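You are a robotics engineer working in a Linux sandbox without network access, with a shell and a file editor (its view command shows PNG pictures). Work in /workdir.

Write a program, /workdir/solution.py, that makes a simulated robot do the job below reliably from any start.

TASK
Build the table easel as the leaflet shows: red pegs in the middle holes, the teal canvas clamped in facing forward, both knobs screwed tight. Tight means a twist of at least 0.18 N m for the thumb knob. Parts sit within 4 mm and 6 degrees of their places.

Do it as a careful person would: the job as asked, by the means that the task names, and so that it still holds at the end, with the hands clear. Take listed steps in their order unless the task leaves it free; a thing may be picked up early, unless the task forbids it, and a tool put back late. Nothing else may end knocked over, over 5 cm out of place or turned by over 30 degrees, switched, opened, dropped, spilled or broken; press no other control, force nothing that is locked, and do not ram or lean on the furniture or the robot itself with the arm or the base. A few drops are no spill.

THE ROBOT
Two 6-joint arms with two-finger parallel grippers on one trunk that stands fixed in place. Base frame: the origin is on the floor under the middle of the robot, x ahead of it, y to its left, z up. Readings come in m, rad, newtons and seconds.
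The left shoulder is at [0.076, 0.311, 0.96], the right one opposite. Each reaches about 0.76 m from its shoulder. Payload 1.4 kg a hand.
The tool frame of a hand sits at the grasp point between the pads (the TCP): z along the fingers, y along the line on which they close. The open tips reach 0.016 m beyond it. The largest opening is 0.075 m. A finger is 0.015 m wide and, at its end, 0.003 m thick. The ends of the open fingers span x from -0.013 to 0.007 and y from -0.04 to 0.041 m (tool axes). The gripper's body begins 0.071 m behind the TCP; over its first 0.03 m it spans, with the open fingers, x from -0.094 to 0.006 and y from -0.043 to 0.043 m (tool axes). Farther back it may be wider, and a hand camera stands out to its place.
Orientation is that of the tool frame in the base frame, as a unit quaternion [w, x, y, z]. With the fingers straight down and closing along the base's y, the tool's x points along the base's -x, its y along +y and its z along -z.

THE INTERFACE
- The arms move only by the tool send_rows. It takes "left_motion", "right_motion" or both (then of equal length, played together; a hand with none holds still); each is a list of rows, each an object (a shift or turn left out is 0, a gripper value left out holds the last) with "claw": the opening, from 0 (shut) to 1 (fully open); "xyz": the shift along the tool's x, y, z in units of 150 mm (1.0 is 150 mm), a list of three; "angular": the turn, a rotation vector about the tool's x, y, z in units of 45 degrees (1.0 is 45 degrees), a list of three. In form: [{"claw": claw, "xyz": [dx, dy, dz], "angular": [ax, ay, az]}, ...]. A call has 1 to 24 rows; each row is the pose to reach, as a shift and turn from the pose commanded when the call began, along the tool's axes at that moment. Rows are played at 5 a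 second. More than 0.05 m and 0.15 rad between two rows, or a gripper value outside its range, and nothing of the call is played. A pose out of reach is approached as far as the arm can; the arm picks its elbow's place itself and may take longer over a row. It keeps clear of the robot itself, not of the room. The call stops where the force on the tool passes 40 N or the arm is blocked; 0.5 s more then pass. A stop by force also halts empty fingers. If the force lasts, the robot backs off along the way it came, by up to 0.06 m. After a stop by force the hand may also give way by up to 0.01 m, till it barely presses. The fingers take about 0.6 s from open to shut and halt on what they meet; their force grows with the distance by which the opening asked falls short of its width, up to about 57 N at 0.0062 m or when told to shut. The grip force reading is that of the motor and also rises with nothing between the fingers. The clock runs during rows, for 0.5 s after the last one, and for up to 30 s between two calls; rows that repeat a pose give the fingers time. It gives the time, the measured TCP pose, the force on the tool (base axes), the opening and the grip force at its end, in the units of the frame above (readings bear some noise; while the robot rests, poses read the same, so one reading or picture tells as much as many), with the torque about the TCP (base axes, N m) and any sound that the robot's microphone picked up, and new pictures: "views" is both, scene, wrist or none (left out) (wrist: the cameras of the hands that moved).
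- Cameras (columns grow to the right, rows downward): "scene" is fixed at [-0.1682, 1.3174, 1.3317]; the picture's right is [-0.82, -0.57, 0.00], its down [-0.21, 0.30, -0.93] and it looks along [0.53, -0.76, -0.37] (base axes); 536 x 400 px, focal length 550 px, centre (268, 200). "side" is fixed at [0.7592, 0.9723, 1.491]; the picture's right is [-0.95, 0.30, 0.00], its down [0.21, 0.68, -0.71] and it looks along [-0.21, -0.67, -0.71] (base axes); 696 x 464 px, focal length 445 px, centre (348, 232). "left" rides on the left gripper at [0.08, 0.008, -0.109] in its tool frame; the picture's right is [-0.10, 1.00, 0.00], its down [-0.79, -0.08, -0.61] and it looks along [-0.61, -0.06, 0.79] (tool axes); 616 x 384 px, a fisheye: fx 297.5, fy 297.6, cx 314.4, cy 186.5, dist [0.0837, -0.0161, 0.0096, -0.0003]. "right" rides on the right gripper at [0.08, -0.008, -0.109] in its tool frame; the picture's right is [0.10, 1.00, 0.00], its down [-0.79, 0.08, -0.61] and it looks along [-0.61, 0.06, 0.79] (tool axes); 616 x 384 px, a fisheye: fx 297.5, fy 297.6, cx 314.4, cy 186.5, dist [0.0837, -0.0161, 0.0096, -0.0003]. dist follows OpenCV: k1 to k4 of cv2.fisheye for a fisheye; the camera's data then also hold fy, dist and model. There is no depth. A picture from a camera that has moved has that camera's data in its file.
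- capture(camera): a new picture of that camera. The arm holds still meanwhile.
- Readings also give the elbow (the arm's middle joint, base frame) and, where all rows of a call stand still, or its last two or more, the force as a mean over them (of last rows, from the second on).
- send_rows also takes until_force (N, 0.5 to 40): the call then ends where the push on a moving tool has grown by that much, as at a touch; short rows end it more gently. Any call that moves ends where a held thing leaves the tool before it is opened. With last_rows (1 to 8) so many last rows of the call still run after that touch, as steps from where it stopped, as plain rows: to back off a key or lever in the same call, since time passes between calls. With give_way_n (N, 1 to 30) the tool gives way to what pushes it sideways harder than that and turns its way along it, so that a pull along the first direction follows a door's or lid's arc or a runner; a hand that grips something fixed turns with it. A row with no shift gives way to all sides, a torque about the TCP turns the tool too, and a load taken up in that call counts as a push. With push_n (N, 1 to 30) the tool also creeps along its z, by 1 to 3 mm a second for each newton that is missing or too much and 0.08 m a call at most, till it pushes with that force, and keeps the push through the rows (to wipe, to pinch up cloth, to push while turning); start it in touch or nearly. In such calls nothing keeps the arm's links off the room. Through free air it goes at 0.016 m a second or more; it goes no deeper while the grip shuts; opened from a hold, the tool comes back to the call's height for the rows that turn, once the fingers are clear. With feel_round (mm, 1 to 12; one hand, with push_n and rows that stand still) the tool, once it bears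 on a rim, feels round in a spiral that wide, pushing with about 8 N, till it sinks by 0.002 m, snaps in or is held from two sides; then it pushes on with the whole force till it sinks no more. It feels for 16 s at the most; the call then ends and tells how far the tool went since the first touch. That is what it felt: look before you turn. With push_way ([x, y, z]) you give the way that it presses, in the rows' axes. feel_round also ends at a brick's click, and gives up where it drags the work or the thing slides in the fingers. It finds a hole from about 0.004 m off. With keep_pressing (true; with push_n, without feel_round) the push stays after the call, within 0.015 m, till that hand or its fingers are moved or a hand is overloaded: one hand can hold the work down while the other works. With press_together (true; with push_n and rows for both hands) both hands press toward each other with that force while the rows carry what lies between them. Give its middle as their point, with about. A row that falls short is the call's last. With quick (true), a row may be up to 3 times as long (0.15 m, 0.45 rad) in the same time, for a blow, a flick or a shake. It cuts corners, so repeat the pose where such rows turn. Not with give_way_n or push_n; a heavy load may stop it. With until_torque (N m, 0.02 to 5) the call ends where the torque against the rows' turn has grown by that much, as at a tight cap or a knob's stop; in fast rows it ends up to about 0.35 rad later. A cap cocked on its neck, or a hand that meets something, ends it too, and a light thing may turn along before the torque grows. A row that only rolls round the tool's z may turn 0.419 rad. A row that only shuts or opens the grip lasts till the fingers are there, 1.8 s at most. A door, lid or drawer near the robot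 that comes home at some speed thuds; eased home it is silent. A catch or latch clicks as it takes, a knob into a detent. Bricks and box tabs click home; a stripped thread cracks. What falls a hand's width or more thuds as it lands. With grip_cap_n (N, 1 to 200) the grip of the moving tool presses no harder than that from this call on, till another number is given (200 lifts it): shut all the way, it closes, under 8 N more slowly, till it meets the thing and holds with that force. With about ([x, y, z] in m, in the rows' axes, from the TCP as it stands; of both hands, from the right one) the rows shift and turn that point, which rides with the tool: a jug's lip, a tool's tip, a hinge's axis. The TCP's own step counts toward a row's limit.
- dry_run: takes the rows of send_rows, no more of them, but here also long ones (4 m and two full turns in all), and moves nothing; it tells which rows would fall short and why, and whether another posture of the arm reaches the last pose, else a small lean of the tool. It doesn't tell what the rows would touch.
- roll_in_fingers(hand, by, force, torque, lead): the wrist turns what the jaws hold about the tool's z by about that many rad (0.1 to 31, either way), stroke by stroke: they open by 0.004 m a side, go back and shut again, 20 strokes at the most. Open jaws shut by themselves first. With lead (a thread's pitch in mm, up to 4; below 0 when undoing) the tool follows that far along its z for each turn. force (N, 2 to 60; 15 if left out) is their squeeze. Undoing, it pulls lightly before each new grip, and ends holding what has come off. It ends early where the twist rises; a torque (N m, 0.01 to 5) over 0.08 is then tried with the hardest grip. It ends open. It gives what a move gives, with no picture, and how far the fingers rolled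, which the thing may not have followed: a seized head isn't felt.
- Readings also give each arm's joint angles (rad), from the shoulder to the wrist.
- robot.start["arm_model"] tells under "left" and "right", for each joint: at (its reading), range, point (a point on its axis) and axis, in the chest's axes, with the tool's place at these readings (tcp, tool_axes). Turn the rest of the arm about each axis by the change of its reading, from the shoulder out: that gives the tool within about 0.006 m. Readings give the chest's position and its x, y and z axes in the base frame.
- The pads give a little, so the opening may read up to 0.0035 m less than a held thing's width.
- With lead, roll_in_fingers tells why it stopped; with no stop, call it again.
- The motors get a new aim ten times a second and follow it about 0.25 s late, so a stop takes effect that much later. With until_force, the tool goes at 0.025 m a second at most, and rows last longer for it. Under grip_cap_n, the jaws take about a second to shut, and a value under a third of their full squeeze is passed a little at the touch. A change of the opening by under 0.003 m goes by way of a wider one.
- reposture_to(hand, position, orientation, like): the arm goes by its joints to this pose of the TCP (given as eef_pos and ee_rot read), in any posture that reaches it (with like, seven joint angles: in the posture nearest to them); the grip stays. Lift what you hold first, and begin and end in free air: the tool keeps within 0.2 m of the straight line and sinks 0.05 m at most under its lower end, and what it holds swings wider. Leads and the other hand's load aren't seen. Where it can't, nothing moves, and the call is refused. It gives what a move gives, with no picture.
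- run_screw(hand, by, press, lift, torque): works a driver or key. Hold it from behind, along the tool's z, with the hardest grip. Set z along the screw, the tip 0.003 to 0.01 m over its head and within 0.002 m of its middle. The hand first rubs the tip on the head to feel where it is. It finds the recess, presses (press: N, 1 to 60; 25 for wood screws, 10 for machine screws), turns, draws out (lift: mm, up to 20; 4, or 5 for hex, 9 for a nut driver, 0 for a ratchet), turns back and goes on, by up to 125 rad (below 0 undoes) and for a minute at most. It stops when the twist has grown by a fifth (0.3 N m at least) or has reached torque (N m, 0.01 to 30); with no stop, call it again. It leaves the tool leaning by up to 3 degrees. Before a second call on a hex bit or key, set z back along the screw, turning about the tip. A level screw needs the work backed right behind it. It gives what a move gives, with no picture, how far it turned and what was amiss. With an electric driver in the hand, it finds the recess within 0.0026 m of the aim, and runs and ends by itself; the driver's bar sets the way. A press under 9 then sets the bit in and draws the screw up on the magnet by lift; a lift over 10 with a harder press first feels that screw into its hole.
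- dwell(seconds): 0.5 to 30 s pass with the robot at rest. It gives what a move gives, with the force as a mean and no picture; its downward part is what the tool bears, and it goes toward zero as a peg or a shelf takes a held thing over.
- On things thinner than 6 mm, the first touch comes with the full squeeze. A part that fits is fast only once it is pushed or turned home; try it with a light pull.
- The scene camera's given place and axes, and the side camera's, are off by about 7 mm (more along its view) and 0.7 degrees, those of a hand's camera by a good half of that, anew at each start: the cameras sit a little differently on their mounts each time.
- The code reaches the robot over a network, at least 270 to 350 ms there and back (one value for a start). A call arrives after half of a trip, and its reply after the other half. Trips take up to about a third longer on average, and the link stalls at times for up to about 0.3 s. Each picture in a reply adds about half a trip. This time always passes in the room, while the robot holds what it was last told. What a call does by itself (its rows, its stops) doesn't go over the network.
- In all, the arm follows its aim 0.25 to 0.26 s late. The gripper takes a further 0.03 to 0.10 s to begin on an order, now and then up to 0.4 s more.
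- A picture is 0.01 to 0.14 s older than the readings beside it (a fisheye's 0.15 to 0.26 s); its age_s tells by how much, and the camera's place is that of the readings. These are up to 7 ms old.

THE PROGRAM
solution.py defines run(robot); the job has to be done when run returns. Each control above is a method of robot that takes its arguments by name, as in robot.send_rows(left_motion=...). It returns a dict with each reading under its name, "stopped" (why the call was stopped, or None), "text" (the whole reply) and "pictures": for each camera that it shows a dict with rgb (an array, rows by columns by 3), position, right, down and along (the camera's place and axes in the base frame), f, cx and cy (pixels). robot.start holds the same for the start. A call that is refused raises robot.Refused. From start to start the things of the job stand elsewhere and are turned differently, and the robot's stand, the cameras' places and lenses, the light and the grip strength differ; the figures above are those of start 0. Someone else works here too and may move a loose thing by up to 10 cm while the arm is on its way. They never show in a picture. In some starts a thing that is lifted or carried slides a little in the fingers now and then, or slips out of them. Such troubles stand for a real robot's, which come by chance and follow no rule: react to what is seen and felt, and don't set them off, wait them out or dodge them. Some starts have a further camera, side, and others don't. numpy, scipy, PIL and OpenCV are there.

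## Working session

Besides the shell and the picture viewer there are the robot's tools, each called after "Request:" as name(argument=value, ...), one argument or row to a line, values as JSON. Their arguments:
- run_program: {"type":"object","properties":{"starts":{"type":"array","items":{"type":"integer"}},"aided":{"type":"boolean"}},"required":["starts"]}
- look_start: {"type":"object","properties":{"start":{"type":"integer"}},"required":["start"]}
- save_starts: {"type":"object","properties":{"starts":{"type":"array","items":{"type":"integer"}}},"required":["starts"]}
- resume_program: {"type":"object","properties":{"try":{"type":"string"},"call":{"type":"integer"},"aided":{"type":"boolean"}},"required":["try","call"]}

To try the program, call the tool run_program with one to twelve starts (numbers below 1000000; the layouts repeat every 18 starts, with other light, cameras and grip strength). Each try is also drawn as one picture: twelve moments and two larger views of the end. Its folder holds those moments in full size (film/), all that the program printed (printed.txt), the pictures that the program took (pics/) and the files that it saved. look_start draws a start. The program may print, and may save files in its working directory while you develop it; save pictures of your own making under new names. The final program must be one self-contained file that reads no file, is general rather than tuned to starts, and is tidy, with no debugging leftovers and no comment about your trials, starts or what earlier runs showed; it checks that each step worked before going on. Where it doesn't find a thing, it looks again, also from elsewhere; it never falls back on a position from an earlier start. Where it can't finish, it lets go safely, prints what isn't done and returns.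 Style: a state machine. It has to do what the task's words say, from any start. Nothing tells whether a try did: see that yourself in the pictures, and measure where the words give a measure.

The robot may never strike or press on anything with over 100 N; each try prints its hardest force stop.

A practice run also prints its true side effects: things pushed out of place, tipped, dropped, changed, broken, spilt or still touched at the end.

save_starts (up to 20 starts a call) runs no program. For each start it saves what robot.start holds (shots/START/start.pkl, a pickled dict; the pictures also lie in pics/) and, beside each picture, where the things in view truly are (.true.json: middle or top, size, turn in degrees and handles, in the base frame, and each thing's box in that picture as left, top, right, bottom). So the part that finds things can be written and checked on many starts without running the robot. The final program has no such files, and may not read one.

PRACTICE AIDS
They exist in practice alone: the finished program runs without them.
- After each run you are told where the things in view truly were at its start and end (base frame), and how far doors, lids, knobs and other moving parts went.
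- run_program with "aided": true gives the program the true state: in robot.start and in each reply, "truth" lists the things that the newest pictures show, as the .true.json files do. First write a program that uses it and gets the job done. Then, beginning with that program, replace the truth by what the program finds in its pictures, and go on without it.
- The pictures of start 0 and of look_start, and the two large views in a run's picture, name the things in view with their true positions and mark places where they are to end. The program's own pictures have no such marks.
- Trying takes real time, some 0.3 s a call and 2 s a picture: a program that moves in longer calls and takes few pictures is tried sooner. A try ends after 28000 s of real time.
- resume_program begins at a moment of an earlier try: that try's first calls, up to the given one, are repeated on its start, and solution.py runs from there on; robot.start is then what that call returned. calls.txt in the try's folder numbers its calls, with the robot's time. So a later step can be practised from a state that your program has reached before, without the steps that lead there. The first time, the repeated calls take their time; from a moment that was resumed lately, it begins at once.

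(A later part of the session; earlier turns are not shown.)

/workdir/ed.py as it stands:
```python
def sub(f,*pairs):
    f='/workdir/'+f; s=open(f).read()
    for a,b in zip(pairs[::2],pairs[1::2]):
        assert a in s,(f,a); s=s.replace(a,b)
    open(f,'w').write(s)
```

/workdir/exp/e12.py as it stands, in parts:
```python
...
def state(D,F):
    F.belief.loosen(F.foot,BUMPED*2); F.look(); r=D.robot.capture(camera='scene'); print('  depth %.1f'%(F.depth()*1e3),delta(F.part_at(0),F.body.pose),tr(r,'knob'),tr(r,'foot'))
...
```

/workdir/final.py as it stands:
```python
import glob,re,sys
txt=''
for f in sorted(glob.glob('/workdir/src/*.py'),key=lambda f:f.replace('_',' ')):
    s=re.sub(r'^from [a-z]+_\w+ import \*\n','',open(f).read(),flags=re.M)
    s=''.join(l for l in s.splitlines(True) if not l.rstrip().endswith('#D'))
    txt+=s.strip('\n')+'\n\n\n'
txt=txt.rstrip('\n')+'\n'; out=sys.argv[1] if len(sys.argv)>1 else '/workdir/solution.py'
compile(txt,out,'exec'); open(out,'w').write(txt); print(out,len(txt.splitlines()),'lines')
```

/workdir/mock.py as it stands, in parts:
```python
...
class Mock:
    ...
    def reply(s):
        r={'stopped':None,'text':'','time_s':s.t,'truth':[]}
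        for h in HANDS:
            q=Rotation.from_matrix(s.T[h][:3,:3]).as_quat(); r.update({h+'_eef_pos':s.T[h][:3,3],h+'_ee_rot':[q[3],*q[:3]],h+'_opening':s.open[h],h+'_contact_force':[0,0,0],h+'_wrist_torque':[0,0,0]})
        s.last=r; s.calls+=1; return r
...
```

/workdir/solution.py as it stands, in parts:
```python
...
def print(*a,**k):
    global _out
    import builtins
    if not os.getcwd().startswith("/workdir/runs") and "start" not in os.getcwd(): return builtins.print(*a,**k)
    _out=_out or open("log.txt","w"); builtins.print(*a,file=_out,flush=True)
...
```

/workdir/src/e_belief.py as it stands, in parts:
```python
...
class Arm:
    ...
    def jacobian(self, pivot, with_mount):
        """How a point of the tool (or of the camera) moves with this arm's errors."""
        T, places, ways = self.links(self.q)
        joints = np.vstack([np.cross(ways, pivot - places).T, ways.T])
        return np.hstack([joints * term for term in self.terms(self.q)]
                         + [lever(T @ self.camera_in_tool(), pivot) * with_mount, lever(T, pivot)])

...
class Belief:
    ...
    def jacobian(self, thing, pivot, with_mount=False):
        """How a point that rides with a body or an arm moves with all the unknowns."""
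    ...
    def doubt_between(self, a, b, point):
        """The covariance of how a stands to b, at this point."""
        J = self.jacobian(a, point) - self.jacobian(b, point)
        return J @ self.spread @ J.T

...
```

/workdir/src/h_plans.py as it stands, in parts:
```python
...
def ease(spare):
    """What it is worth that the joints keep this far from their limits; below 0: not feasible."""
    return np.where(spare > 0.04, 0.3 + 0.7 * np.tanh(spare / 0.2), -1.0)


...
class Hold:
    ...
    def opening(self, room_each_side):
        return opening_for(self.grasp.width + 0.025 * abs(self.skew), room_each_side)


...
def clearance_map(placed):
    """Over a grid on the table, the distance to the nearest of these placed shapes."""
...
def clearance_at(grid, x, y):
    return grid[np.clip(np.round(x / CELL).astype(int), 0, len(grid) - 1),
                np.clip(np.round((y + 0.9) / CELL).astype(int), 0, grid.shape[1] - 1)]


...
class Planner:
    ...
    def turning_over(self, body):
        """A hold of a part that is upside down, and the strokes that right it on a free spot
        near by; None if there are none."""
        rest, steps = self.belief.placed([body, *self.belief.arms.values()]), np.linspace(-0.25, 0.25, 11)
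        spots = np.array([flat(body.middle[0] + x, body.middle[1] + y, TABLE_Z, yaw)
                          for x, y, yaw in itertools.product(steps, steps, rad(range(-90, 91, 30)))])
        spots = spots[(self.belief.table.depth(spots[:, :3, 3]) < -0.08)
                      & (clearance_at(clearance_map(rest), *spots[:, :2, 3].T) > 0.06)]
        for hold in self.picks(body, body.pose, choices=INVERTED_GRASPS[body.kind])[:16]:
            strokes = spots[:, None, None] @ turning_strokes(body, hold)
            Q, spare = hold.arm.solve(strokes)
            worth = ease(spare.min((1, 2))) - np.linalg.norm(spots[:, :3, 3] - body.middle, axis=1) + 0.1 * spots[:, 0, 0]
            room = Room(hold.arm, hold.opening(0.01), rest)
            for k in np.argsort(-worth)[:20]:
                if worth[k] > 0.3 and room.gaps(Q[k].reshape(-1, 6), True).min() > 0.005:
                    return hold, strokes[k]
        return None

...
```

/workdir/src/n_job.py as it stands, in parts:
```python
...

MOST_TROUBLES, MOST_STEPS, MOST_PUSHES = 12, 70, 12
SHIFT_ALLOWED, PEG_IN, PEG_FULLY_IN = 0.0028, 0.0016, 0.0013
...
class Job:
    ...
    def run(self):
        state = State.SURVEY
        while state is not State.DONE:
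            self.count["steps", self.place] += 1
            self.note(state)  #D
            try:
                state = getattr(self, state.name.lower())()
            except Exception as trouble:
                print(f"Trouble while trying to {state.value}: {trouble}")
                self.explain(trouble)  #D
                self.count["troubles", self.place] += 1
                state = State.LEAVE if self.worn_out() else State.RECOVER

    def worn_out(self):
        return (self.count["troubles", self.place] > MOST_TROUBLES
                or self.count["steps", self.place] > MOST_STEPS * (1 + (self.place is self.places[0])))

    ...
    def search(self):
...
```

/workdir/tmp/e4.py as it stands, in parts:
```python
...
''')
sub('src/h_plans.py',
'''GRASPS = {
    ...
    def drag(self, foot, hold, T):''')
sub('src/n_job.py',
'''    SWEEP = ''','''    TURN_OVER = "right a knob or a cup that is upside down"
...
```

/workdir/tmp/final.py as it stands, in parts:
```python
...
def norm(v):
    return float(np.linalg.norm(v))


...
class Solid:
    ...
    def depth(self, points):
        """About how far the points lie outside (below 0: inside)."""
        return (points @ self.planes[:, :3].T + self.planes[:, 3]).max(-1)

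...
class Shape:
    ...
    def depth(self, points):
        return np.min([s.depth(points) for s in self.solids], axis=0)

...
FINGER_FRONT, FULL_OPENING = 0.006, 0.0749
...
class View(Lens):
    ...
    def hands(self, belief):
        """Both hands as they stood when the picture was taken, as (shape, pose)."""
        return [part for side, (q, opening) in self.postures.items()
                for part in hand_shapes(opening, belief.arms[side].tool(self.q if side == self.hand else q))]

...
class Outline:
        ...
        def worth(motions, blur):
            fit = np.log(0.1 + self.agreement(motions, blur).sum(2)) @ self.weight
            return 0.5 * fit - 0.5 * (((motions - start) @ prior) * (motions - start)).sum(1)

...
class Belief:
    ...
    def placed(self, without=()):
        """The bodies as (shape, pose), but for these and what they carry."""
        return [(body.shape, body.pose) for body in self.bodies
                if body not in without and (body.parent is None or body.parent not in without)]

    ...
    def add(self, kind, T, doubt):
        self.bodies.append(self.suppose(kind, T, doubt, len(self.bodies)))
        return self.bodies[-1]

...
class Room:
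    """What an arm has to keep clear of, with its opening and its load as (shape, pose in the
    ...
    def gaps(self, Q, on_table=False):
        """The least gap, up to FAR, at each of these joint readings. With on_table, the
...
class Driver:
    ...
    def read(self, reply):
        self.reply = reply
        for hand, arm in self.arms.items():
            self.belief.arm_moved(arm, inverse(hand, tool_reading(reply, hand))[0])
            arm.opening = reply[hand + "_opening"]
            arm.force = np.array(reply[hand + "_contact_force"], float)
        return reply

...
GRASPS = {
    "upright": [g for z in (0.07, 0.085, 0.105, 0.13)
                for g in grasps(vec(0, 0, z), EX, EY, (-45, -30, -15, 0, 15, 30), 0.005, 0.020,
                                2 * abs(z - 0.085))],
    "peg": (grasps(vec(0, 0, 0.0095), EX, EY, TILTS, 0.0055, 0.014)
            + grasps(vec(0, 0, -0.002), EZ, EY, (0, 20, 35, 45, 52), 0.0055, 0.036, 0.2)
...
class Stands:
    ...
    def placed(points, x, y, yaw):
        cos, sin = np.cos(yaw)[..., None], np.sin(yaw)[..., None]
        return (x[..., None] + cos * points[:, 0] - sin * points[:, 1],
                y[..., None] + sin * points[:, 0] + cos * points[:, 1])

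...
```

```bash
cd /workdir && export OMP_NUM_THREADS=1 OPENBLAS_NUM_THREADS=1 PYTHONPATH=$PYTHONPATH:/workdir && cat > tmp/e6.py <<'EOF'
from ed import sub
sub('src/h_plans.py',
'''on a free spot
        near by; None if there are none."""
        rest, steps = self.belief.placed([body, *self.belief.arms.values()]), np.linspace(-0.25, 0.25, 11)
''','''on a free spot;
        None if there are none."""
        rest, steps = self.belief.placed([body, *self.belief.arms.values()]), np.linspace(-0.48, 0.48, 17)
''',
'''        spots = spots[(self.belief.table.depth(spots[:, :3, 3]) < -0.08)
                      & (clearance_at(clearance_map(rest), *spots[:, :2, 3].T) > 0.06)]
''','''        free = clearance_at(clearance_map(rest), *spots[:, :2, 3].T)
        usable = (free > 0.06) & (self.belief.table.depth(spots[:, :3, 3]) < -0.08)
        appeal = 3 * np.minimum(free, 0.15) - np.linalg.norm(spots[:, :3, 3] - body.middle, axis=1) + 0.1 * spots[:, 0, 0]
        spots, appeal = spots[usable], appeal[usable]
''',
'''            worth = ease(spare.min((1, 2))) - np.linalg.norm(spots[:, :3, 3] - body.middle, axis=1) + 0.1 * spots[:, 0, 0]
            room = Room(hold.arm, hold.opening(0.01), rest)
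            for k in np.argsort(-worth)[:20]:
                if worth[k] > 0.3 and room.gaps(Q[k].reshape(-1, 6), True).min() > 0.005:
''','''            worth, room = ease(spare.min((1, 2))), Room(hold.arm, hold.opening(0.01), rest)
            for k in np.argsort(-worth - appeal)[:40]:
                if worth[k] > 0 and room.gaps(Q[k].reshape(-1, 6), True).min() > 0.005:
''')
sub('src/n_job.py',
'MOST_TROUBLES, MOST_STEPS, MOST_PUSHES = 12, 70, 12','MOST_TROUBLES, MOST_STEPS, MOST_PUSHES, MOST_SECONDS = 12, 70, 12, 4800',
'''                print(f"Trouble while trying to {state.value}: {trouble}")''',
'''                print(f"At {self.hands.reply['time_s']:.0f} s, while trying to {state.value}: {trouble}")''',
'''        return (self.count["troubles", self.place] > MOST_TROUBLES
''','''        return (self.count["troubles", self.place] > MOST_TROUBLES or self.hands.reply["time_s"] > MOST_SECONDS
''')
EOF
python3 tmp/e6.py; cat dry.py | head -70; python3 final.py && cat > tmp/lint.py <<'EOF'
import ast,re,collections,builtins
src=open('/workdir/solution.py').read(); t=ast.parse(src)
words=collections.Counter(re.findall(r'[A-Za-z_]\w*',re.sub(r'""".*?"""|#[^\n]*','',src,flags=re.S)))
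loads={n.id for n in ast.walk(t) if isinstance(n,ast.Name) and isinstance(n.ctx,ast.Load)}
aloads={n.attr for n in ast.walk(t) if isinstance(n,ast.Attribute) and isinstance(n.ctx,ast.Load)}
defined=set(dir(builtins))
for n in ast.walk(t):
    if isinstance(n,(ast.FunctionDef,ast.ClassDef)):
        defined.add(n.name)
        if n.name not in loads|aloads and not n.name.startswith('__') and n.name.upper() not in words: print('unused def',n.name)
    if isinstance(n,ast.arg): defined.add(n.arg)
    if isinstance(n,ast.ExceptHandler) and n.name: defined.add(n.name)
    if isinstance(n,ast.Name) and isinstance(n.ctx,ast.Store):
        defined.add(n.id)
        if n.id not in loads|aloads and n.id!='_': print('unused name',n.id,n.lineno)
    if isinstance(n,ast.Attribute) and isinstance(n.ctx,ast.Store) and n.attr not in aloads: print('unused attr',n.attr,n.lineno)
    if isinstance(n,(ast.Import,ast.ImportFrom)):
        for a in n.names:
            defined.add(a.asname or a.name)
            if (a.asname or a.name) not in loads: print('unused import',a.name)
    if isinstance(n,ast.FunctionDef):
        L={x.id for x in ast.walk(n) if isinstance(x,ast.Name) and isinstance(x.ctx,ast.Load)}
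        for x in ast.walk(n):
            nm=x.id if isinstance(x,ast.Name) and isinstance(x.ctx,ast.Store) else x.arg if isinstance(x,ast.arg) else None
            if nm and nm not in L and nm not in('_','self'): print('unused local',n.name,nm,x.lineno)
print('undefined',loads-defined)
print('long',[(i+1,len(l)) for i,l in enumerate(src.splitlines()) if len(l)>125])
for i,l in enumerate(src.splitlines()):
    if 'print(' in l or 'open(' in l or 'truth' in l or re.search(r'  # ',l): print(i+1,l.strip()[:150])
EOF
python3 tmp/lint.py; head -30 solution.py
```

```text
# dry run of the whole job on true layouts, with a kinematic robot and perfect sight
exec(open('/workdir/sv.py').read().replace('exec(open("/workdir/dev.py").read())',open('/workdir/mock.py').read()))
exec(open('/workdir/exp/job.py').read())
import sys,types
Mock.mock=1
class OK: quality=1.0; lines=50
def look(self,arm,needed=None):
    self.views[arm]=types.SimpleNamespace(q=arm.q)
    if needed: needed.missed=0
    return OK
give=lambda arm,Q,*a: 0*np.array(Q)
Hands.look=look
_close=Hands.close_on
def close_on(self,body,arm,tool,width,skew=0.0):
    self.robot.width=lambda h:width-0.001; _close(self,body,arm,tool,width,skew); self.robot.width=lambda h:0.0
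Hands.close_on=close_on
_tk=Screwing.turn_knob
def turn_knob(self,depth,speed):
    a,_=_tk(self,depth,speed); return (0.1,True) if depth<0.0002 and self.body.parent is self.foot else (a,False)
Screwing.turn_knob=turn_knob
_adv=Screwing.advance
Screwing.advance=lambda self,goal,*a:_adv(self,max(goal,0.004),*a)
Pressing.look_over=lambda self:setattr(self.body,'missed',0)
def dry(s,until=None):
    global STOP
    st=pickle.load(open('/workdir/shots/0/start.pkl','rb')); R=Mock(st); R.width=lambda h:0.0; J=Job(R); B=J.belief; layout(s,B)
    J.count['surveyed']=1
    Job.survey=lambda s:State.CHOOSE
    for a in J.arms.values(): J.hands.park(a)
    def STOP(j,st):
        if st in (State.FETCH,State.TIDY) and not j.count['saved',j.place,st]:
            j.count['saved',j.place,st]=1; r=j.robot; j.robot=j.hands.robot=None
            open('/workdir/tmp/job%d_%s%d.pkl'%(s,st.name[0],j.places.index(j.place)),'wb').write(freeze((j,r.T,r.open))); j.robot=j.hands.robot=r
        return until(j,st) if until else j.count['troubles',j.place]>4 or j.count['steps',j.place]>45
    try: J.run()
    except SystemExit: pass
    return J
def back(name):
    global STOP
    st=pickle.load(open('/workdir/shots/0/start.pkl','rb')); R=Mock(st); R.width=lambda h:0.0
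    J,R.T,R.open=thaw(open('/workdir/tmp/job%s.pkl'%name,'rb').read()); J.robot=J.hands.robot=R; return J
def go_on(J,until,state=None):
    global STOP
    STOP=until; Job.survey=lambda s:state or State.CHOOSE
    try: J.run()
    except SystemExit: pass
np.set_printoptions(precision=1,suppress=True,linewidth=200,formatter={'float':lambda x:'%6.1f'%x})
def hs(H,n=6): return [(h.arm.hand[0],next((i for G in GRASPS.values() for i,g in enumerate(G) if g is h.grasp),-1),round(float(h.worth),2),round(float(h.gap)*1e3,1),round(np.degrees(h.skew))) for h in H[:n]]
if __name__=='__main__':
    np.set_printoptions(precision=1,suppress=True,linewidth=200,formatter={'float':lambda x:'%6.1f'%x})
    for s in map(int,sys.argv[1:]):
        _p=print; f=open('/workdir/tmp/dry%d.txt'%s,'w'); import builtins
        print=lambda *a,**k: builtins.print(*a,file=f,flush=True)
        t=_time.process_time(); J=dry(s); print=_p
        L=open('/workdir/tmp/dry%d.txt'%s).read().splitlines()
        cnt=lambda w:sum(l.startswith(w) for l in L)
        print(s,'cpu %.0f robot %.0f'%(_time.process_time()-t,J.robot.t),'push',cnt('  push '),'slide',cnt('  slide'),'clear',cnt('  clear'),'take',cnt('  take'),'troubles',cnt('Trouble'),L[-1],flush=True)
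/workdir/solution.py 4061 lines
unused def doubt_between
unused local push_home harder 3039
unused local take worth 3769
unused attr pivot 656
unused attr share 658
unused attr force 751
unused attr force 1239
unused attr share 664
unused attr share 677
undefined set()
long []
951 if fit.pale and fit.quality < 0.75:  # bare linen is as pale as the walls
2527 sure = 0.85 if body.kind == "upright" else 0.75  # an upright looks much the same end for end
3501 print(f"At {self.hands.reply['time_s']:.0f} s, while trying to {state.value}: {trouble}")
3509 # ---- what is known
3570 # ---- looking
3630 # ---- deciding
3665 # ---- getting parts and easel within reach
3956 # ---- building
4022 # ---- when something has gone wrong, and at the end
4053 print(f"Trouble while leaving: {trouble}")
4056 print("Not done: " + ", ".join(undone) if undone else "The easel is built.")
import collections
import contextlib
import enum
import functools
import itertools

import cv2
import numpy as np
from scipy import ndimage, sparse
from scipy.sparse.csgraph import dijkstra
from scipy.spatial import ConvexHull
from scipy.spatial.transform import Rotation

# ---------------------------------------------------------------- rigid motions

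EX, EY, EZ = np.eye(3)
rad = np.radians


def vec(*values):
    return np.array(values, float)


def unit(v):
    return np.asarray(v, float) / (np.linalg.norm(v) + 1e-12)


def norm(v):
    return float(np.linalg.norm(v))
```

```bash
cd /workdir && grep -n "doubt_between" -A4 src/*.py | head -12; grep -n "self.pivot\|self.share\|\.force\b" src/*.py; grep -n "worth, hold, spot, body" src/n_job.py; grep -n "MOST_SECONDS" src/n_job.py | cut -c1-100; grep -n "appeal" src/h_plans.py | cut -c1-80; cat mock.py | head -50; ls tmp/job3_* tmp/job13_* | tr '\n' ' '
```

```text
src/e_belief.py:239:    def doubt_between(self, a, b, point):
src/e_belief.py-240-        """The covariance of how a stands to b, at this point."""
src/e_belief.py-241-        J = self.jacobian(a, point) - self.jacobian(b, point)
src/e_belief.py-242-        return J @ self.spread @ J.T
src/e_belief.py-243-
src/d_vision.py:213:        self.pivot = pivot = apply(T, shape.middle)
src/d_vision.py:215:        self.quality = self.evidence = self.lines = self.share = 0.0
src/d_vision.py:221:                self.quality = self.evidence = self.lines = self.share = 0.0
src/d_vision.py:234:            self.lines, self.share = firm.sum(), len(found) / outline.whole
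src/e_belief.py:63:        self.q, self.opening, self.force = np.zeros(6), FULL_OPENING, np.zeros(3)
src/f_motion.py:201:            arm.force = np.array(reply[hand + "_contact_force"], float)
328:        worth, hold, spot, body = max(options, key=lambda option: option[0])
5:MOST_TROUBLES, MOST_STEPS, MOST_PUSHES, MOST_SECONDS = 12, 70, 12, 4800
62:        return (self.count["troubles", self.place] > MOST_TROUBLES or self.hands.reply["time_s"] 
312:        appeal = 3 * np.minimum(free, 0.15) - np.linalg.norm(spots[:, :3, 3]
313:        spots, appeal = spots[usable], appeal[usable]
318:            for k in np.argsort(-worth - appeal)[:40]:
# a kinematic stand-in for the robot: catches crashes of the code, shows planning failures
exec(open("/workdir/dev.py").read())
import time as _time
class Mock:
    class Refused(Exception): pass
    def __init__(s,start):
        s.start=start; s.calls=0; s.T={h:tool_reading(start,h) for h in HANDS}; s.open={h:0.0749 for h in HANDS}; s.t=0; s.last={}; s.texts=['','']; s.width=lambda h:0.02
    def reply(s):
        r={'stopped':None,'text':'','time_s':s.t,'truth':[]}
        for h in HANDS:
            q=Rotation.from_matrix(s.T[h][:3,:3]).as_quat(); r.update({h+'_eef_pos':s.T[h][:3,3],h+'_ee_rot':[q[3],*q[:3]],h+'_opening':s.open[h],h+'_contact_force':[0,0,0],h+'_wrist_torque':[0,0,0]})
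        s.last=r; s.calls+=1; return r
    def send_rows(s,**kw):
        h=[k for k in kw if 'motion' in k][0][:-7]; rows=kw[h+'_motion']; last=np.eye(4); assert 0<len(rows)<=24
        for row in rows:
            T=pose(rotation(np.array(row['angular'])*np.pi/4),np.array(row['xyz'])*0.15); d,a=apart(last,T); assert d<0.05 and a<0.15,(d,a); last=T
        s.T[h]=s.T[h]@last; s.t+=0.2*len(rows)+0.9
        if 'claw' in row: s.open[h]=row['claw']*0.0749 if row['claw']>0 else s.width(h)
        return s.reply()
    def reposture_to(s,hand,position,orientation): return s.reply()
    def roll_in_fingers(s,**k): return s.reply()
    def capture(s,camera): s.t+=0.4; return s.reply()
    def note(s,*a): pass
DROOP=np.zeros(6); WEIGHT={}
_route=Room.route
def route(s,a,b,r,p):
    t=_time.process_time(); w=_route(s,a,b,r,p); t=_time.process_time()-t
    if t>1.0 or w is None: print('   route',w and len(w),'%.1f s'%t,s.gaps([a,b])*1e3)
    return w
Room.route=route
tmp/job13_F0.pkl tmp/job13_F1.pkl tmp/job13_F10.pkl tmp/job13_F2.pkl tmp/job13_F3.pkl tmp/job13_F4.pkl tmp/job13_F5.pkl tmp/job13_F6.pkl tmp/job13_F7.pkl tmp/job13_F8.pkl tmp/job13_F9.pkl tmp/job3_F0.pkl tmp/job3_F1.pkl tmp/job3_F10.pkl tmp/job3_F2.pkl tmp/job3_F3.pkl tmp/job3_F4.pkl tmp/job3_F5.pkl tmp/job3_F6.pkl tmp/job3_F7.pkl tmp/job3_F8.pkl tmp/job3_F9.pkl 
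```

```bash
cd /workdir && ls src && wc -l src/*.py solution.py && sed -n 232,248p src/e_belief.py && echo ---- && sed -n 200,245p src/d_vision.py && echo ---- && grep -n "\.force\b" src/*.py && echo --- && sed -n 318,345p src/n_job.py
```

```text
a_geom.py
b_shapes.py
c_parts.py
d_vision.py
e_belief.py
f_motion.py
g_survey.py
ga_finding.py
h_plans.py
i_stand.py
j_hands.py
k_fitting.py
l_screwing.py
m_pushing.py
n_job.py
   165 src/a_geom.py
   152 src/b_shapes.py
   126 src/c_parts.py
   245 src/d_vision.py
   352 src/e_belief.py
   336 src/f_motion.py
    93 src/g_survey.py
   242 src/ga_finding.py
   418 src/h_plans.py
   210 src/i_stand.py
   342 src/j_hands.py
   402 src/k_fitting.py
   137 src/l_screwing.py
   252 src/m_pushing.py
   625 src/n_job.py
  4061 solution.py
  8158 total
        while isinstance(thing, Body):
            J[:, thing.slots] = lever(thing.pose, pivot)
            thing = thing.parent
        if thing is not None:
            J[:, thing.slots] = thing.jacobian(pivot, with_mount)
        return J

    def doubt_between(self, a, b, point):
        """The covariance of how a stands to b, at this point."""
        J = self.jacobian(a, point) - self.jacobian(b, point)
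        return J @ self.spread @ J.T

    def camera(self, view):
        arm = self.arms[view.hand]
        self.arm_moved(arm, view.q)
        return arm.tool() @ arm.camera_in_tool()

----
        best = np.argmax(worth(motions, blurs[-1]))
        return motions[best], precision[best]


GOOD_FIT, FAIR_FIT, NO_FIT = 0.62, 0.47, 0.27


class Fit:
    """A shape's pose fitted to one picture. motion is how far it went from the expected pose
    (a shift of the pivot and a turn) and surprise how unlikely that was; quality is the share of
    its outline that was found."""

    def __init__(self, view, camera, shape, T, colours, spread, others, alike, random):
        self.pivot = pivot = apply(T, shape.middle)
        self.motion, self.precision, self.spread = np.zeros(6), np.zeros((6, 6)), spread
        self.quality = self.evidence = self.lines = self.share = 0.0
        doubt = None
        for _ in range(4):
            step = shift(*(pivot + self.motion[:3])) @ pose(rotation(self.motion[3:])) @ shift(*-pivot)
            outline = Outline(view, camera, shape, step @ T, pivot + self.motion[:3], others, alike)
            if len(outline.pixels) < 8:
                self.quality = self.evidence = self.lines = self.share = 0.0
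                return
            J = outline.jacobian
            if doubt is None:
                doubt = np.percentile(np.sqrt(((J @ spread) * J).sum(1)), 80)
            finest = max(0.7, 0.0002 * outline.scale)
            outline.search(view, int(np.clip(2.5 * doubt + 2.5, 3, 45)), colours)
            blurs = np.geomspace(np.clip(doubt / 2.5, 1.5 * finest, 7), finest, 6)
            motion, self.precision = outline.best_motion(-self.motion, spread, blurs, random)
            self.motion = self.motion + motion
            found = np.minimum(2 * outline.agreement(motion[None], 1.3 * finest)[0].max(1), 1)
            firm = outline.weight * np.where(outline.free | outline.rim, 1.0, 0.4)
            self.quality, self.evidence = found @ firm / firm.sum(), found @ firm
            self.lines, self.share = firm.sum(), len(found) / outline.whole
            doubt = np.percentile(np.abs(J @ motion), 90) / 6
            if doubt < 0.25:
                return

    @property
    def good(self):
        return self.quality > GOOD_FIT and self.evidence > 6

    @property
    def surprise(self):
        return self.motion @ np.linalg.solve(self.spread, self.motion)
----
src/e_belief.py:63:        self.q, self.opening, self.force = np.zeros(6), FULL_OPENING, np.zeros(3)
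src/f_motion.py:201:            arm.force = np.array(reply[hand + "_contact_force"], float)
---
        picks = {body: self.good_picks(body) + (planner.picks(body, body.pose, choices=more) if more else [])
                 for body in bodies}
        options = [(*pair, None, body) for body in bodies for pair in planner.pairs(picks[body], uses)[:1]]
        if max((option[0] for option in options), default=0) < 0.8:
            for body in bodies:
                stop = picks[body] and not self.direct(body.kind) and planner.stopover(body, picks[body], uses)
                if stop:
                    options.append((stop[0] - 0.2 - 0.3 * self.count["stops", body], *stop[1:], body))
        if not options:
            return False
        worth, hold, spot, body = max(options, key=lambda option: option[0])
        print("  take", body.kind, "%.2f" % worth, hold.arm.hand, (GRASPS[body.kind] + list(more)).index(hold.grasp), "skew %.0f" % np.degrees(hold.skew), "" if spot is None else spot[:3, 3] * 1e3)  #D
        self.pick(body, hold)
        if spot is not None:
            self.count["stops", body] += 1
            self.hands.set_down(body, spot)
        return True

    def good_picks(self, body, ignored=()):
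        """The ways to pick the body up; of the canvas, at first only the gentlest."""
        picks = self.planner.all_picks(body, ignored)
        if body.kind == "canvas":
            best = best_worth(self.planner.all_picks(body, self.planner.movable(body)))
            picks = [pick for pick in picks if pick.worth > best - 0.15 - 0.15 * self.count["troubles", self.place]]
        return picks

    def direct(self, kind):
        """Whether such a part should go to the easel without being set down on the way. The canvas
```

```bash
cd /workdir && export OMP_NUM_THREADS=1 OPENBLAS_NUM_THREADS=1 PYTHONPATH=$PYTHONPATH:/workdir && python3 tmp/lint.py; grep -n "whole\|\.share\|pivot" src/*.py | head -40; cat tmp/w7.py | head -60; cat dry.py | head -120
```

```text
unused def doubt_between
unused local push_home harder 3039
unused local take worth 3769
unused attr pivot 656
unused attr share 658
unused attr force 751
unused attr force 1239
unused attr share 664
unused attr share 677
undefined set()
long []
951 if fit.pale and fit.quality < 0.75:  # bare linen is as pale as the walls
2527 sure = 0.85 if body.kind == "upright" else 0.75  # an upright looks much the same end for end
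3501 print(f"At {self.hands.reply['time_s']:.0f} s, while trying to {state.value}: {trouble}")
3509 # ---- what is known
3570 # ---- looking
3630 # ---- deciding
3665 # ---- getting parts and easel within reach
3956 # ---- building
4022 # ---- when something has gone wrong, and at the end
4053 print(f"Trouble while leaving: {trouble}")
4056 print("Not done: " + ", ".join(undone) if undone else "The easel is built.")
src/c_parts.py:124:    """Both fingers as one shape, at an opening in whole millimetres."""
src/d_vision.py:142:    def __init__(self, view, camera, shape, T, pivot, others, alike):
src/d_vision.py:152:        self.whole = len(use)
src/d_vision.py:162:        self.jacobian = np.hstack([slope, np.cross(points - pivot, slope)])
src/d_vision.py:209:    (a shift of the pivot and a turn) and surprise how unlikely that was; quality is the share of
src/d_vision.py:213:        self.pivot = pivot = apply(T, shape.middle)
src/d_vision.py:215:        self.quality = self.evidence = self.lines = self.share = 0.0
src/d_vision.py:218:            step = shift(*(pivot + self.motion[:3])) @ pose(rotation(self.motion[3:])) @ shift(*-pivot)
src/d_vision.py:219:            outline = Outline(view, camera, shape, step @ T, pivot + self.motion[:3], others, alike)
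src/d_vision.py:221:                self.quality = self.evidence = self.lines = self.share = 0.0
src/d_vision.py:234:            self.lines, self.share = firm.sum(), len(found) / outline.whole
src/e_belief.py:26:def lever(T, pivot):
src/e_belief.py:27:    """Turns a small motion in the frame T into one of the pivot, along the base's axes."""
src/e_belief.py:29:    return np.block([[R, np.cross(R.T, pivot - T[:3, 3]).T], [np.zeros((3, 3)), R]])
src/e_belief.py:96:    def jacobian(self, pivot, with_mount):
src/e_belief.py:99:        joints = np.vstack([np.cross(ways, pivot - places).T, ways.T])
src/e_belief.py:101:                         + [lever(T @ self.camera_in_tool(), pivot) * with_mount, lever(T, pivot)])
src/e_belief.py:229:    def jacobian(self, thing, pivot, with_mount=False):
src/e_belief.py:233:            J[:, thing.slots] = lever(thing.pose, pivot)
src/e_belief.py:236:            J[:, thing.slots] = thing.jacobian(pivot, with_mount)
src/e_belief.py:344:        pivot = apply(T, shape.middle)
src/e_belief.py:345:        J = self.jacobian(arm, pivot) - self.jacobian(arm, pivot, True)
src/g_survey.py:5:# Joint angles, in degrees, from which the hands' cameras see the whole table between them.
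src/g_survey.py:71:    pivot = np.mean(points, axis=0)
src/g_survey.py:72:    J = np.vstack([belief.jacobian(body, pivot) for body in bodies])
src/g_survey.py:76:    between = np.vstack([lever(shift(*pivot), point)[:3] for point in points])
src/g_survey.py:79:    for q in vantages(arm, pivot, room, (0.11, 0.32), belief.random)[:30]:
src/g_survey.py:87:            outline = Outline(arm.lens, camera, shape, body.pose, pivot, others, [])
src/h_plans.py:147:            pivot = apply(spin @ grasp.T, 0.01 * EZ)
src/h_plans.py:148:            spin = shift(*pivot) @ turn(up, skew) @ shift(*-pivot) @ spin
from dev import *
import pickle,builtins
np.set_printoptions(precision=1,suppress=True)
K=pickle.load(open('tmp/keep.pkl','rb'))
for run,kind,calls in (('182','knob',None),('195','cup',(956,958,976,978,997,999,1017,1019,1073,1075,1087,1089,1103,1105))):
    for it in K[run]:
        if calls and it[0] not in calls: continue
        B,v=scene_at(it); J=job_from(B); tool=B.arms[v.hand].tool()
        b=min([b for b in B.all(kind) if b.parent is None],key=lambda b:norm(b.middle-tool[:3,3]))
        builtins.print(run,it[0],end=' '); r=J.hands.has_tumbled(b,v)
        if r:
            t=time.process_time(); q=B.fit(v,b).quality
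            if b.pose[2,2]<-0.5:
                w=J.planner.turning_over(b); builtins.print('      DOWN q %.2f'%q,w and (w[0].arm.hand,round(w[0].worth,2),w[1][0,0][:3,3]*1e3,b.middle*1e3),'%.1fs'%(time.process_time()-t))
            else:
                p=J.planner.all_picks(b); builtins.print('      SIDE q %.2f'%q,len(p),[(h.arm.hand,round(h.worth,2),GRASPS[kind].index(h.grasp),round((b.pose@h.T)[2,1],2)) for h in p[:4]])
# dry run of the whole job on true layouts, with a kinematic robot and perfect sight
exec(open('/workdir/sv.py').read().replace('exec(open("/workdir/dev.py").read())',open('/workdir/mock.py').read()))
exec(open('/workdir/exp/job.py').read())
import sys,types
Mock.mock=1
class OK: quality=1.0; lines=50
def look(self,arm,needed=None):
    self.views[arm]=types.SimpleNamespace(q=arm.q)
    if needed: needed.missed=0
    return OK
give=lambda arm,Q,*a: 0*np.array(Q)
Hands.look=look
_close=Hands.close_on
def close_on(self,body,arm,tool,width,skew=0.0):
    self.robot.width=lambda h:width-0.001; _close(self,body,arm,tool,width,skew); self.robot.width=lambda h:0.0
Hands.close_on=close_on
_tk=Screwing.turn_knob
def turn_knob(self,depth,speed):
    a,_=_tk(self,depth,speed); return (0.1,True) if depth<0.0002 and self.body.parent is self.foot else (a,False)
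Screwing.turn_knob=turn_knob
_adv=Screwing.advance
Screwing.advance=lambda self,goal,*a:_adv(self,max(goal,0.004),*a)
Pressing.look_over=lambda self:setattr(self.body,'missed',0)
def dry(s,until=None):
    global STOP
    st=pickle.load(open('/workdir/shots/0/start.pkl','rb')); R=Mock(st); R.width=lambda h:0.0; J=Job(R); B=J.belief; layout(s,B)
    J.count['surveyed']=1
    Job.survey=lambda s:State.CHOOSE
    for a in J.arms.values(): J.hands.park(a)
    def STOP(j,st):
        if st in (State.FETCH,State.TIDY) and not j.count['saved',j.place,st]:
            j.count['saved',j.place,st]=1; r=j.robot; j.robot=j.hands.robot=None
            open('/workdir/tmp/job%d_%s%d.pkl'%(s,st.name[0],j.places.index(j.place)),'wb').write(freeze((j,r.T,r.open))); j.robot=j.hands.robot=r
        return until(j,st) if until else j.count['troubles',j.place]>4 or j.count['steps',j.place]>45
    try: J.run()
    except SystemExit: pass
    return J
def back(name):
    global STOP
    st=pickle.load(open('/workdir/shots/0/start.pkl','rb')); R=Mock(st); R.width=lambda h:0.0
    J,R.T,R.open=thaw(open('/workdir/tmp/job%s.pkl'%name,'rb').read()); J.robot=J.hands.robot=R; return J
def go_on(J,until,state=None):
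    global STOP
    STOP=until; Job.survey=lambda s:state or State.CHOOSE
    try: J.run()
    except SystemExit: pass
np.set_printoptions(precision=1,suppress=True,linewidth=200,formatter={'float':lambda x:'%6.1f'%x})
def hs(H,n=6): return [(h.arm.hand[0],next((i for G in GRASPS.values() for i,g in enumerate(G) if g is h.grasp),-1),round(float(h.worth),2),round(float(h.gap)*1e3,1),round(np.degrees(h.skew))) for h in H[:n]]
if __name__=='__main__':
    np.set_printoptions(precision=1,suppress=True,linewidth=200,formatter={'float':lambda x:'%6.1f'%x})
    for s in map(int,sys.argv[1:]):
        _p=print; f=open('/workdir/tmp/dry%d.txt'%s,'w'); import builtins
        print=lambda *a,**k: builtins.print(*a,file=f,flush=True)
        t=_time.process_time(); J=dry(s); print=_p
        L=open('/workdir/tmp/dry%d.txt'%s).read().splitlines()
        cnt=lambda w:sum(l.startswith(w) for l in L)
        print(s,'cpu %.0f robot %.0f'%(_time.process_time()-t,J.robot.t),'push',cnt('  push '),'slide',cnt('  slide'),'clear',cnt('  clear'),'take',cnt('  take'),'troubles',cnt('Trouble'),L[-1],flush=True)
```

```bash
cd /workdir && export OMP_NUM_THREADS=1 OPENBLAS_NUM_THREADS=1 PYTHONPATH=$PYTHONPATH:/workdir && sed -n 146,156p src/d_vision.py && sed -n 196,204p src/f_motion.py && python3 - <<'E'
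from ed import sub
sub('src/e_belief.py','''    def doubt_between(self, a, b, point):
        """The covariance of how a stands to b, at this point."""
        J = self.jacobian(a, point) - self.jacobian(b, point)
        return J @ self.spread @ J.T

''','','self.q, self.opening, self.force = np.zeros(6), FULL_OPENING, np.zeros(3)','self.q, self.opening = np.zeros(6), FULL_OPENING')
sub('src/d_vision.py','self.pivot = pivot = apply','pivot = apply',
'''        self.quality = self.evidence = self.lines = self.share = 0.0
        doubt''','''        self.quality = self.evidence = self.lines = 0.0
        doubt''','''self.lines = self.share = 0.0
                return''','''self.lines = 0.0
                return''','self.lines, self.share = firm.sum(), len(found) / outline.whole','self.lines = firm.sum()','        self.whole = len(use)\n','')
sub('src/f_motion.py','            arm.force = np.array(reply[hand + "_contact_force"], float)\n','')
sub('src/n_job.py','worth, hold, spot, body = max(options, key=lambda option: option[0])','hold, spot, body = max(options, key=lambda option: option[0])[1:]','"%.2f" % worth, hold.arm.hand, (GRASPS[body.kind] + list(more))','hold.arm.hand, (GRASPS[body.kind] + list(more))')
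E
python3 final.py; python3 tmp/lint.py | head -5; grep -n "def turn_over" -A32 src/j_hands.py; grep -n "def turn_over" -A22 src/n_job.py; grep -n "def topple" -A25 src/n_job.py; grep -n "TUMBLED" src/*.py; ls tmp/*.pkl
```

```text
        pixels = view.project(seen)
        run = (view.project(seen + 1e-5 * shape.tangents[k] @ to_camera[:3, :3].T) - pixels) / 1e-5
        length = np.linalg.norm(run, axis=1) * shape.spacing[k]
        spacing = np.clip(length.sum() / 260, 2.0, 7.0)
        use = np.flatnonzero(shape.lots[k] < length / spacing)
        use = use[~shape.hides(apply(inv(T), eye), shape.points[k[use]], -0.0003)]
        self.whole = len(use)
        use = use[view.inside(pixels[use]) & (seen[use, 2] > 0.015)]
        use = use[~hidden(eye, apply(T, points[use]), others, 0.0015)]
        k, seen, self.pixels, run = k[use], seen[use], pixels[use], run[use]
        points, outward = apply(T, points[use]), outward[use] @ T[:3, :3].T
    def read(self, reply):
        self.reply = reply
        for hand, arm in self.arms.items():
            self.belief.arm_moved(arm, inverse(hand, tool_reading(reply, hand))[0])
            arm.opening = reply[hand + "_opening"]
            arm.force = np.array(reply[hand + "_contact_force"], float)
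        return reply

    def picture(self, arm):
/workdir/solution.py 4054 lines
unused local push_home harder 3032
undefined set()
long []
945 if fit.pale and fit.quality < 0.75:  # bare linen is as pale as the walls
2520 sure = 0.85 if body.kind == "upright" else 0.75  # an upright looks much the same end for end
297:    def turn_over(self, body, hold, strokes):
298-        """Right a part in two strokes. Between them it lies on its side between the opened jaws,
299-        which keep it from rolling away."""
300-        arm, (first, second) = hold.arm, strokes
301-        self.grip(body, hold)
302-        try:
303-            self.line(arm, moved(arm.tool(), LIFT * EZ))
304-            self.go(arm, first[0], speed=0.12)
305-            self.make_stroke(arm, first)
306-            self.jaws_to(arm, hold.opening(0.004))
307-            self.glide(arm, second[0], shake=0.7)
308-            self.jaws_to(arm, 0.0)
309-            self.make_stroke(arm, second)
310-        finally:
311-            self.let_go(body, None, laid_flat(body, body.pose), ON_TABLE)
312-            body.missed = LOST
313-        self.withdraw(arm)
314-
315-    def make_stroke(self, arm, poses):
316-        for T in poses[1:-1]:
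317-            self.hover(arm, T)
318-        self.glide(arm, poses[-1])
319-
320-    def drag(self, foot, hold, T):
321-        """Move the held foot toward T, and pull the harder next time the more it lags. Tells the lag."""
322-        arm = hold.arm
323-        self.follow(arm, self.straight(arm, arm.tool(arm.aim), T @ hold.T, 4), 0.06)
324-        arm.bias = arm.bias + 0.7 * np.clip(arm.aim - arm.q, -0.04, 0.04)
325-        print("  slid", delta(T, foot.pose), arm.bias * 1e3)  #D
326-        return apart(T, foot.pose)[0]
327-
328-    def slide(self, foot, hold, path):
329-        """Take hold of the easel's foot and slide it along the table through these poses."""
236:    def turn_over(self):
237-        body = self.upside_down()[0]
238-        way = self.planner.turning_over(body)
239-        if not way:
240-            return self.shove(body, "is upside down where no hand can right it")
241-        self.hold = body, way[0].arm, way[0].grasp
242-        self.hands.turn_over(body, *way)
243-        return State.CHOOSE
244-
245-    def push_with_fingers(self, body, worth_at):
246-        """Give the body one push toward where it is worth something. Tells whether a hand could."""
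247-        for arm in sorted(self.arms.values(), key=lambda a: norm(body.middle - arm_base(a.hand))):
248-            for push in next_push(self.belief, body, [Pusher(arm)], worth_at):
249-                push.make(self.hands)
250-                return True
251-        return False
252-
253-    def shove(self, body, plight):
254-        """Push a part that is hemmed in to where there is more room round it."""
255-        obstacles = self.belief.placed([body, *self.arms.values()])
256-
257-        def worth_at(poses):
258-            moves = np.linalg.norm(poses[:, :2] @ np.r_[body.shape.middle, 1] - body.middle[:2], axis=1) > 0.015
225:    def topple(self):
226-        body = self.on_edge()[0]
227-        options = [(hold, rolled) for rolled in (moved(body.pose @ turn(EZ, s * rad(50)), 0.0035 * EZ) for s in BOTH)
228-                   for hold in self.planner.holds_along(body, pick_path(body.pose) + [rolled], 0.003, NARROW_GRASPS)]
229-        if not options:
230-            return self.shove(body, "rests on its narrow side where no hand can lay it flat")
231-        hold, rolled = max(options, key=lambda option: option[0].worth)
232-        self.hold = body, hold.arm, hold.grasp
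233-        self.hands.topple(body, hold, rolled)
234-        return State.CHOOSE
235-
236-    def turn_over(self):
237-        body = self.upside_down()[0]
238-        way = self.planner.turning_over(body)
239-        if not way:
240-            return self.shove(body, "is upside down where no hand can right it")
241-        self.hold = body, way[0].arm, way[0].grasp
242-        self.hands.turn_over(body, *way)
243-        return State.CHOOSE
244-
245-    def push_with_fingers(self, body, worth_at):
246-        """Give the body one push toward where it is worth something. Tells whether a hand could."""
247-        for arm in sorted(self.arms.values(), key=lambda a: norm(body.middle - arm_base(a.hand))):
248-            for push in next_push(self.belief, body, [Pusher(arm)], worth_at):
249-                push.make(self.hands)
250-                return True
src/ga_finding.py:16:TUMBLED = {kind: [shift(0, 0, 2 * SHAPES[kind].half[2]) @ turn(EX, np.pi)]
src/ga_finding.py:19:TUMBLED["upright"] = [shift(0, 0, 0.010) @ ON_SIDE @ turn(EZ, np.pi / 2)]
src/ga_finding.py:146:    options += [(0.8 * score, spot, rest) for score, spot, _ in options if fallen for rest in TUMBLED.get(kind, ())]
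src/j_hands.py:173:        poses = [body.pose] + [flat(*body.middle[:2], TABLE_Z, 0) @ rest for rest in (LYING[kind], *TUMBLED[kind])]
tmp/cal_005_start0.pkl
tmp/cal_005_start18.pkl
tmp/cal_005_start36.pkl
tmp/job0_F0.pkl
tmp/job0_F1.pkl
tmp/job0_F10.pkl
tmp/job0_F2.pkl
tmp/job0_F3.pkl
tmp/job0_F4.pkl
tmp/job0_F5.pkl
tmp/job0_F6.pkl
tmp/job0_F7.pkl
tmp/job0_F8.pkl
tmp/job0_F9.pkl
tmp/job10_F0.pkl
tmp/job10_F1.pkl
tmp/job10_F10.pkl
tmp/job10_F2.pkl
tmp/job10_F3.pkl
tmp/job10_F4.pkl
tmp/job10_F5.pkl
tmp/job10_F6.pkl
tmp/job10_F7.pkl
tmp/job10_F8.pkl
tmp/job10_F9.pkl
tmp/job11_F0.pkl
tmp/job11_F1.pkl
tmp/job11_F10.pkl
tmp/job11_F11.pkl
tmp/job11_F2.pkl
tmp/job11_F3.pkl
tmp/job11_F4.pkl
tmp/job11_F5.pkl
tmp/job11_F6.pkl
tmp/job11_F7.pkl
tmp/job11_F8.pkl
tmp/job11_F9.pkl
tmp/job12_F0.pkl
tmp/job12_F1.pkl
tmp/job12_F10.pkl
tmp/job12_F11.pkl
tmp/job12_F2.pkl
tmp/job12_F3.pkl
tmp/job12_F4.pkl
tmp/job12_F5.pkl
tmp/job12_F6.pkl
tmp/job12_F7.pkl
tmp/job12_F8.pkl
tmp/job12_F9.pkl
tmp/job13_F0.pkl
tmp/job13_F1.pkl
tmp/job13_F10.pkl
tmp/job13_F2.pkl
tmp/job13_F3.pkl
tmp/job13_F4.pkl
tmp/job13_F5.pkl
tmp/job13_F6.pkl
tmp/job13_F7.pkl
tmp/job13_F8.pkl
tmp/job13_F9.pkl
tmp/job14_F0.pkl
tmp/job14_F1.pkl
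tmp/job14_F10.pkl
tmp/job14_F2.pkl
tmp/job14_F3.pkl
tmp/job14_F4.pkl
tmp/job14_F5.pkl
tmp/job14_F6.pkl
tmp/job14_F7.pkl
tmp/job14_F8.pkl
tmp/job14_F9.pkl
tmp/job14_T6.pkl
tmp/job15_F0.pkl
tmp/job15_F1.pkl
tmp/job15_F10.pkl
tmp/job15_F2.pkl
tmp/job15_F3.pkl
tmp/job15_F4.pkl
tmp/job15_F5.pkl
tmp/job15_F6.pkl
tmp/job15_F7.pkl
tmp/job15_F8.pkl
tmp/job15_F9.pkl
tmp/job16_F0.pkl
tmp/job16_F1.pkl
tmp/job16_F10.pkl
tmp/job16_F11.pkl
tmp/job16_F2.pkl
tmp/job16_F3.pkl
tmp/job16_F4.pkl
tmp/job16_F5.pkl
tmp/job16_F6.pkl
tmp/job16_F7.pkl
tmp/job16_F8.pkl
tmp/job16_F9.pkl
tmp/job17_F0.pkl
tmp/job17_F1.pkl
tmp/job17_F10.pkl
tmp/job17_F11.pkl
tmp/job17_F2.pkl
tmp/job17_F3.pkl
tmp/job17_F4.pkl
tmp/job17_F5.pkl
tmp/job17_F6.pkl
tmp/job17_F7.pkl
tmp/job17_F8.pkl
tmp/job17_F9.pkl
tmp/job1_F0.pkl
tmp/job1_F1.pkl
tmp/job1_F10.pkl
tmp/job1_F11.pkl
tmp/job1_F2.pkl
tmp/job1_F3.pkl
tmp/job1_F4.pkl
tmp/job1_F5.pkl
tmp/job1_F6.pkl
tmp/job1_F7.pkl
tmp/job1_F8.pkl
tmp/job1_F9.pkl
tmp/job2_F0.pkl
tmp/job2_F1.pkl
tmp/job2_F10.pkl
tmp/job2_F11.pkl
tmp/job2_F2.pkl
tmp/job2_F3.pkl
tmp/job2_F4.pkl
tmp/job2_F5.pkl
tmp/job2_F6.pkl
tmp/job2_F7.pkl
tmp/job2_F8.pkl
tmp/job2_F9.pkl
tmp/job3_F0.pkl
tmp/job3_F1.pkl
tmp/job3_F10.pkl
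tmp/job3_F2.pkl
tmp/job3_F3.pkl
tmp/job3_F4.pkl
tmp/job3_F5.pkl
tmp/job3_F6.pkl
tmp/job3_F7.pkl
tmp/job3_F8.pkl
tmp/job3_F9.pkl
tmp/job4_F0.pkl
tmp/job4_F1.pkl
tmp/job4_F10.pkl
tmp/job4_F11.pkl
tmp/job4_F2.pkl
tmp/job4_F3.pkl
tmp/job4_F4.pkl
tmp/job4_F5.pkl
tmp/job4_F6.pkl
tmp/job4_F7.pkl
tmp/job4_F8.pkl
tmp/job4_F9.pkl
tmp/job5_F0.pkl
tmp/job5_F1.pkl
tmp/job5_F10.pkl
tmp/job5_F11.pkl
tmp/job5_F2.pkl
tmp/job5_F3.pkl
tmp/job5_F4.pkl
tmp/job5_F5.pkl
tmp/job5_F6.pkl
tmp/job5_F7.pkl
tmp/job5_F8.pkl
tmp/job5_F9.pkl
tmp/job6_F0.pkl
tmp/job6_F1.pkl
tmp/job6_F10.pkl
tmp/job6_F11.pkl
tmp/job6_F2.pkl
tmp/job6_F3.pkl
tmp/job6_F4.pkl
tmp/job6_F5.pkl
tmp/job6_F6.pkl
tmp/job6_F7.pkl
tmp/job6_F8.pkl
tmp/job6_F9.pkl
tmp/job7_F0.pkl
tmp/job7_F1.pkl
tmp/job7_F10.pkl
tmp/job7_F2.pkl
tmp/job7_F3.pkl
tmp/job7_F4.pkl
tmp/job7_F5.pkl
tmp/job7_F6.pkl
tmp/job7_F7.pkl
tmp/job7_F8.pkl
tmp/job7_F9.pkl
tmp/job8_F0.pkl
tmp/job8_F1.pkl
tmp/job8_F10.pkl
tmp/job8_F11.pkl
tmp/job8_F2.pkl
tmp/job8_F3.pkl
tmp/job8_F4.pkl
tmp/job8_F5.pkl
tmp/job8_F6.pkl
tmp/job8_F7.pkl
tmp/job8_F8.pkl
tmp/job8_F9.pkl
tmp/job9_F0.pkl
tmp/job9_F1.pkl
tmp/job9_F10.pkl
tmp/job9_F11.pkl
tmp/job9_F2.pkl
tmp/job9_F3.pkl
tmp/job9_F4.pkl
tmp/job9_F5.pkl
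tmp/job9_F6.pkl
tmp/job9_F7.pkl
tmp/job9_F8.pkl
tmp/job9_F9.pkl
tmp/keep.pkl
tmp/layouts.pkl
tmp/leans.pkl
```

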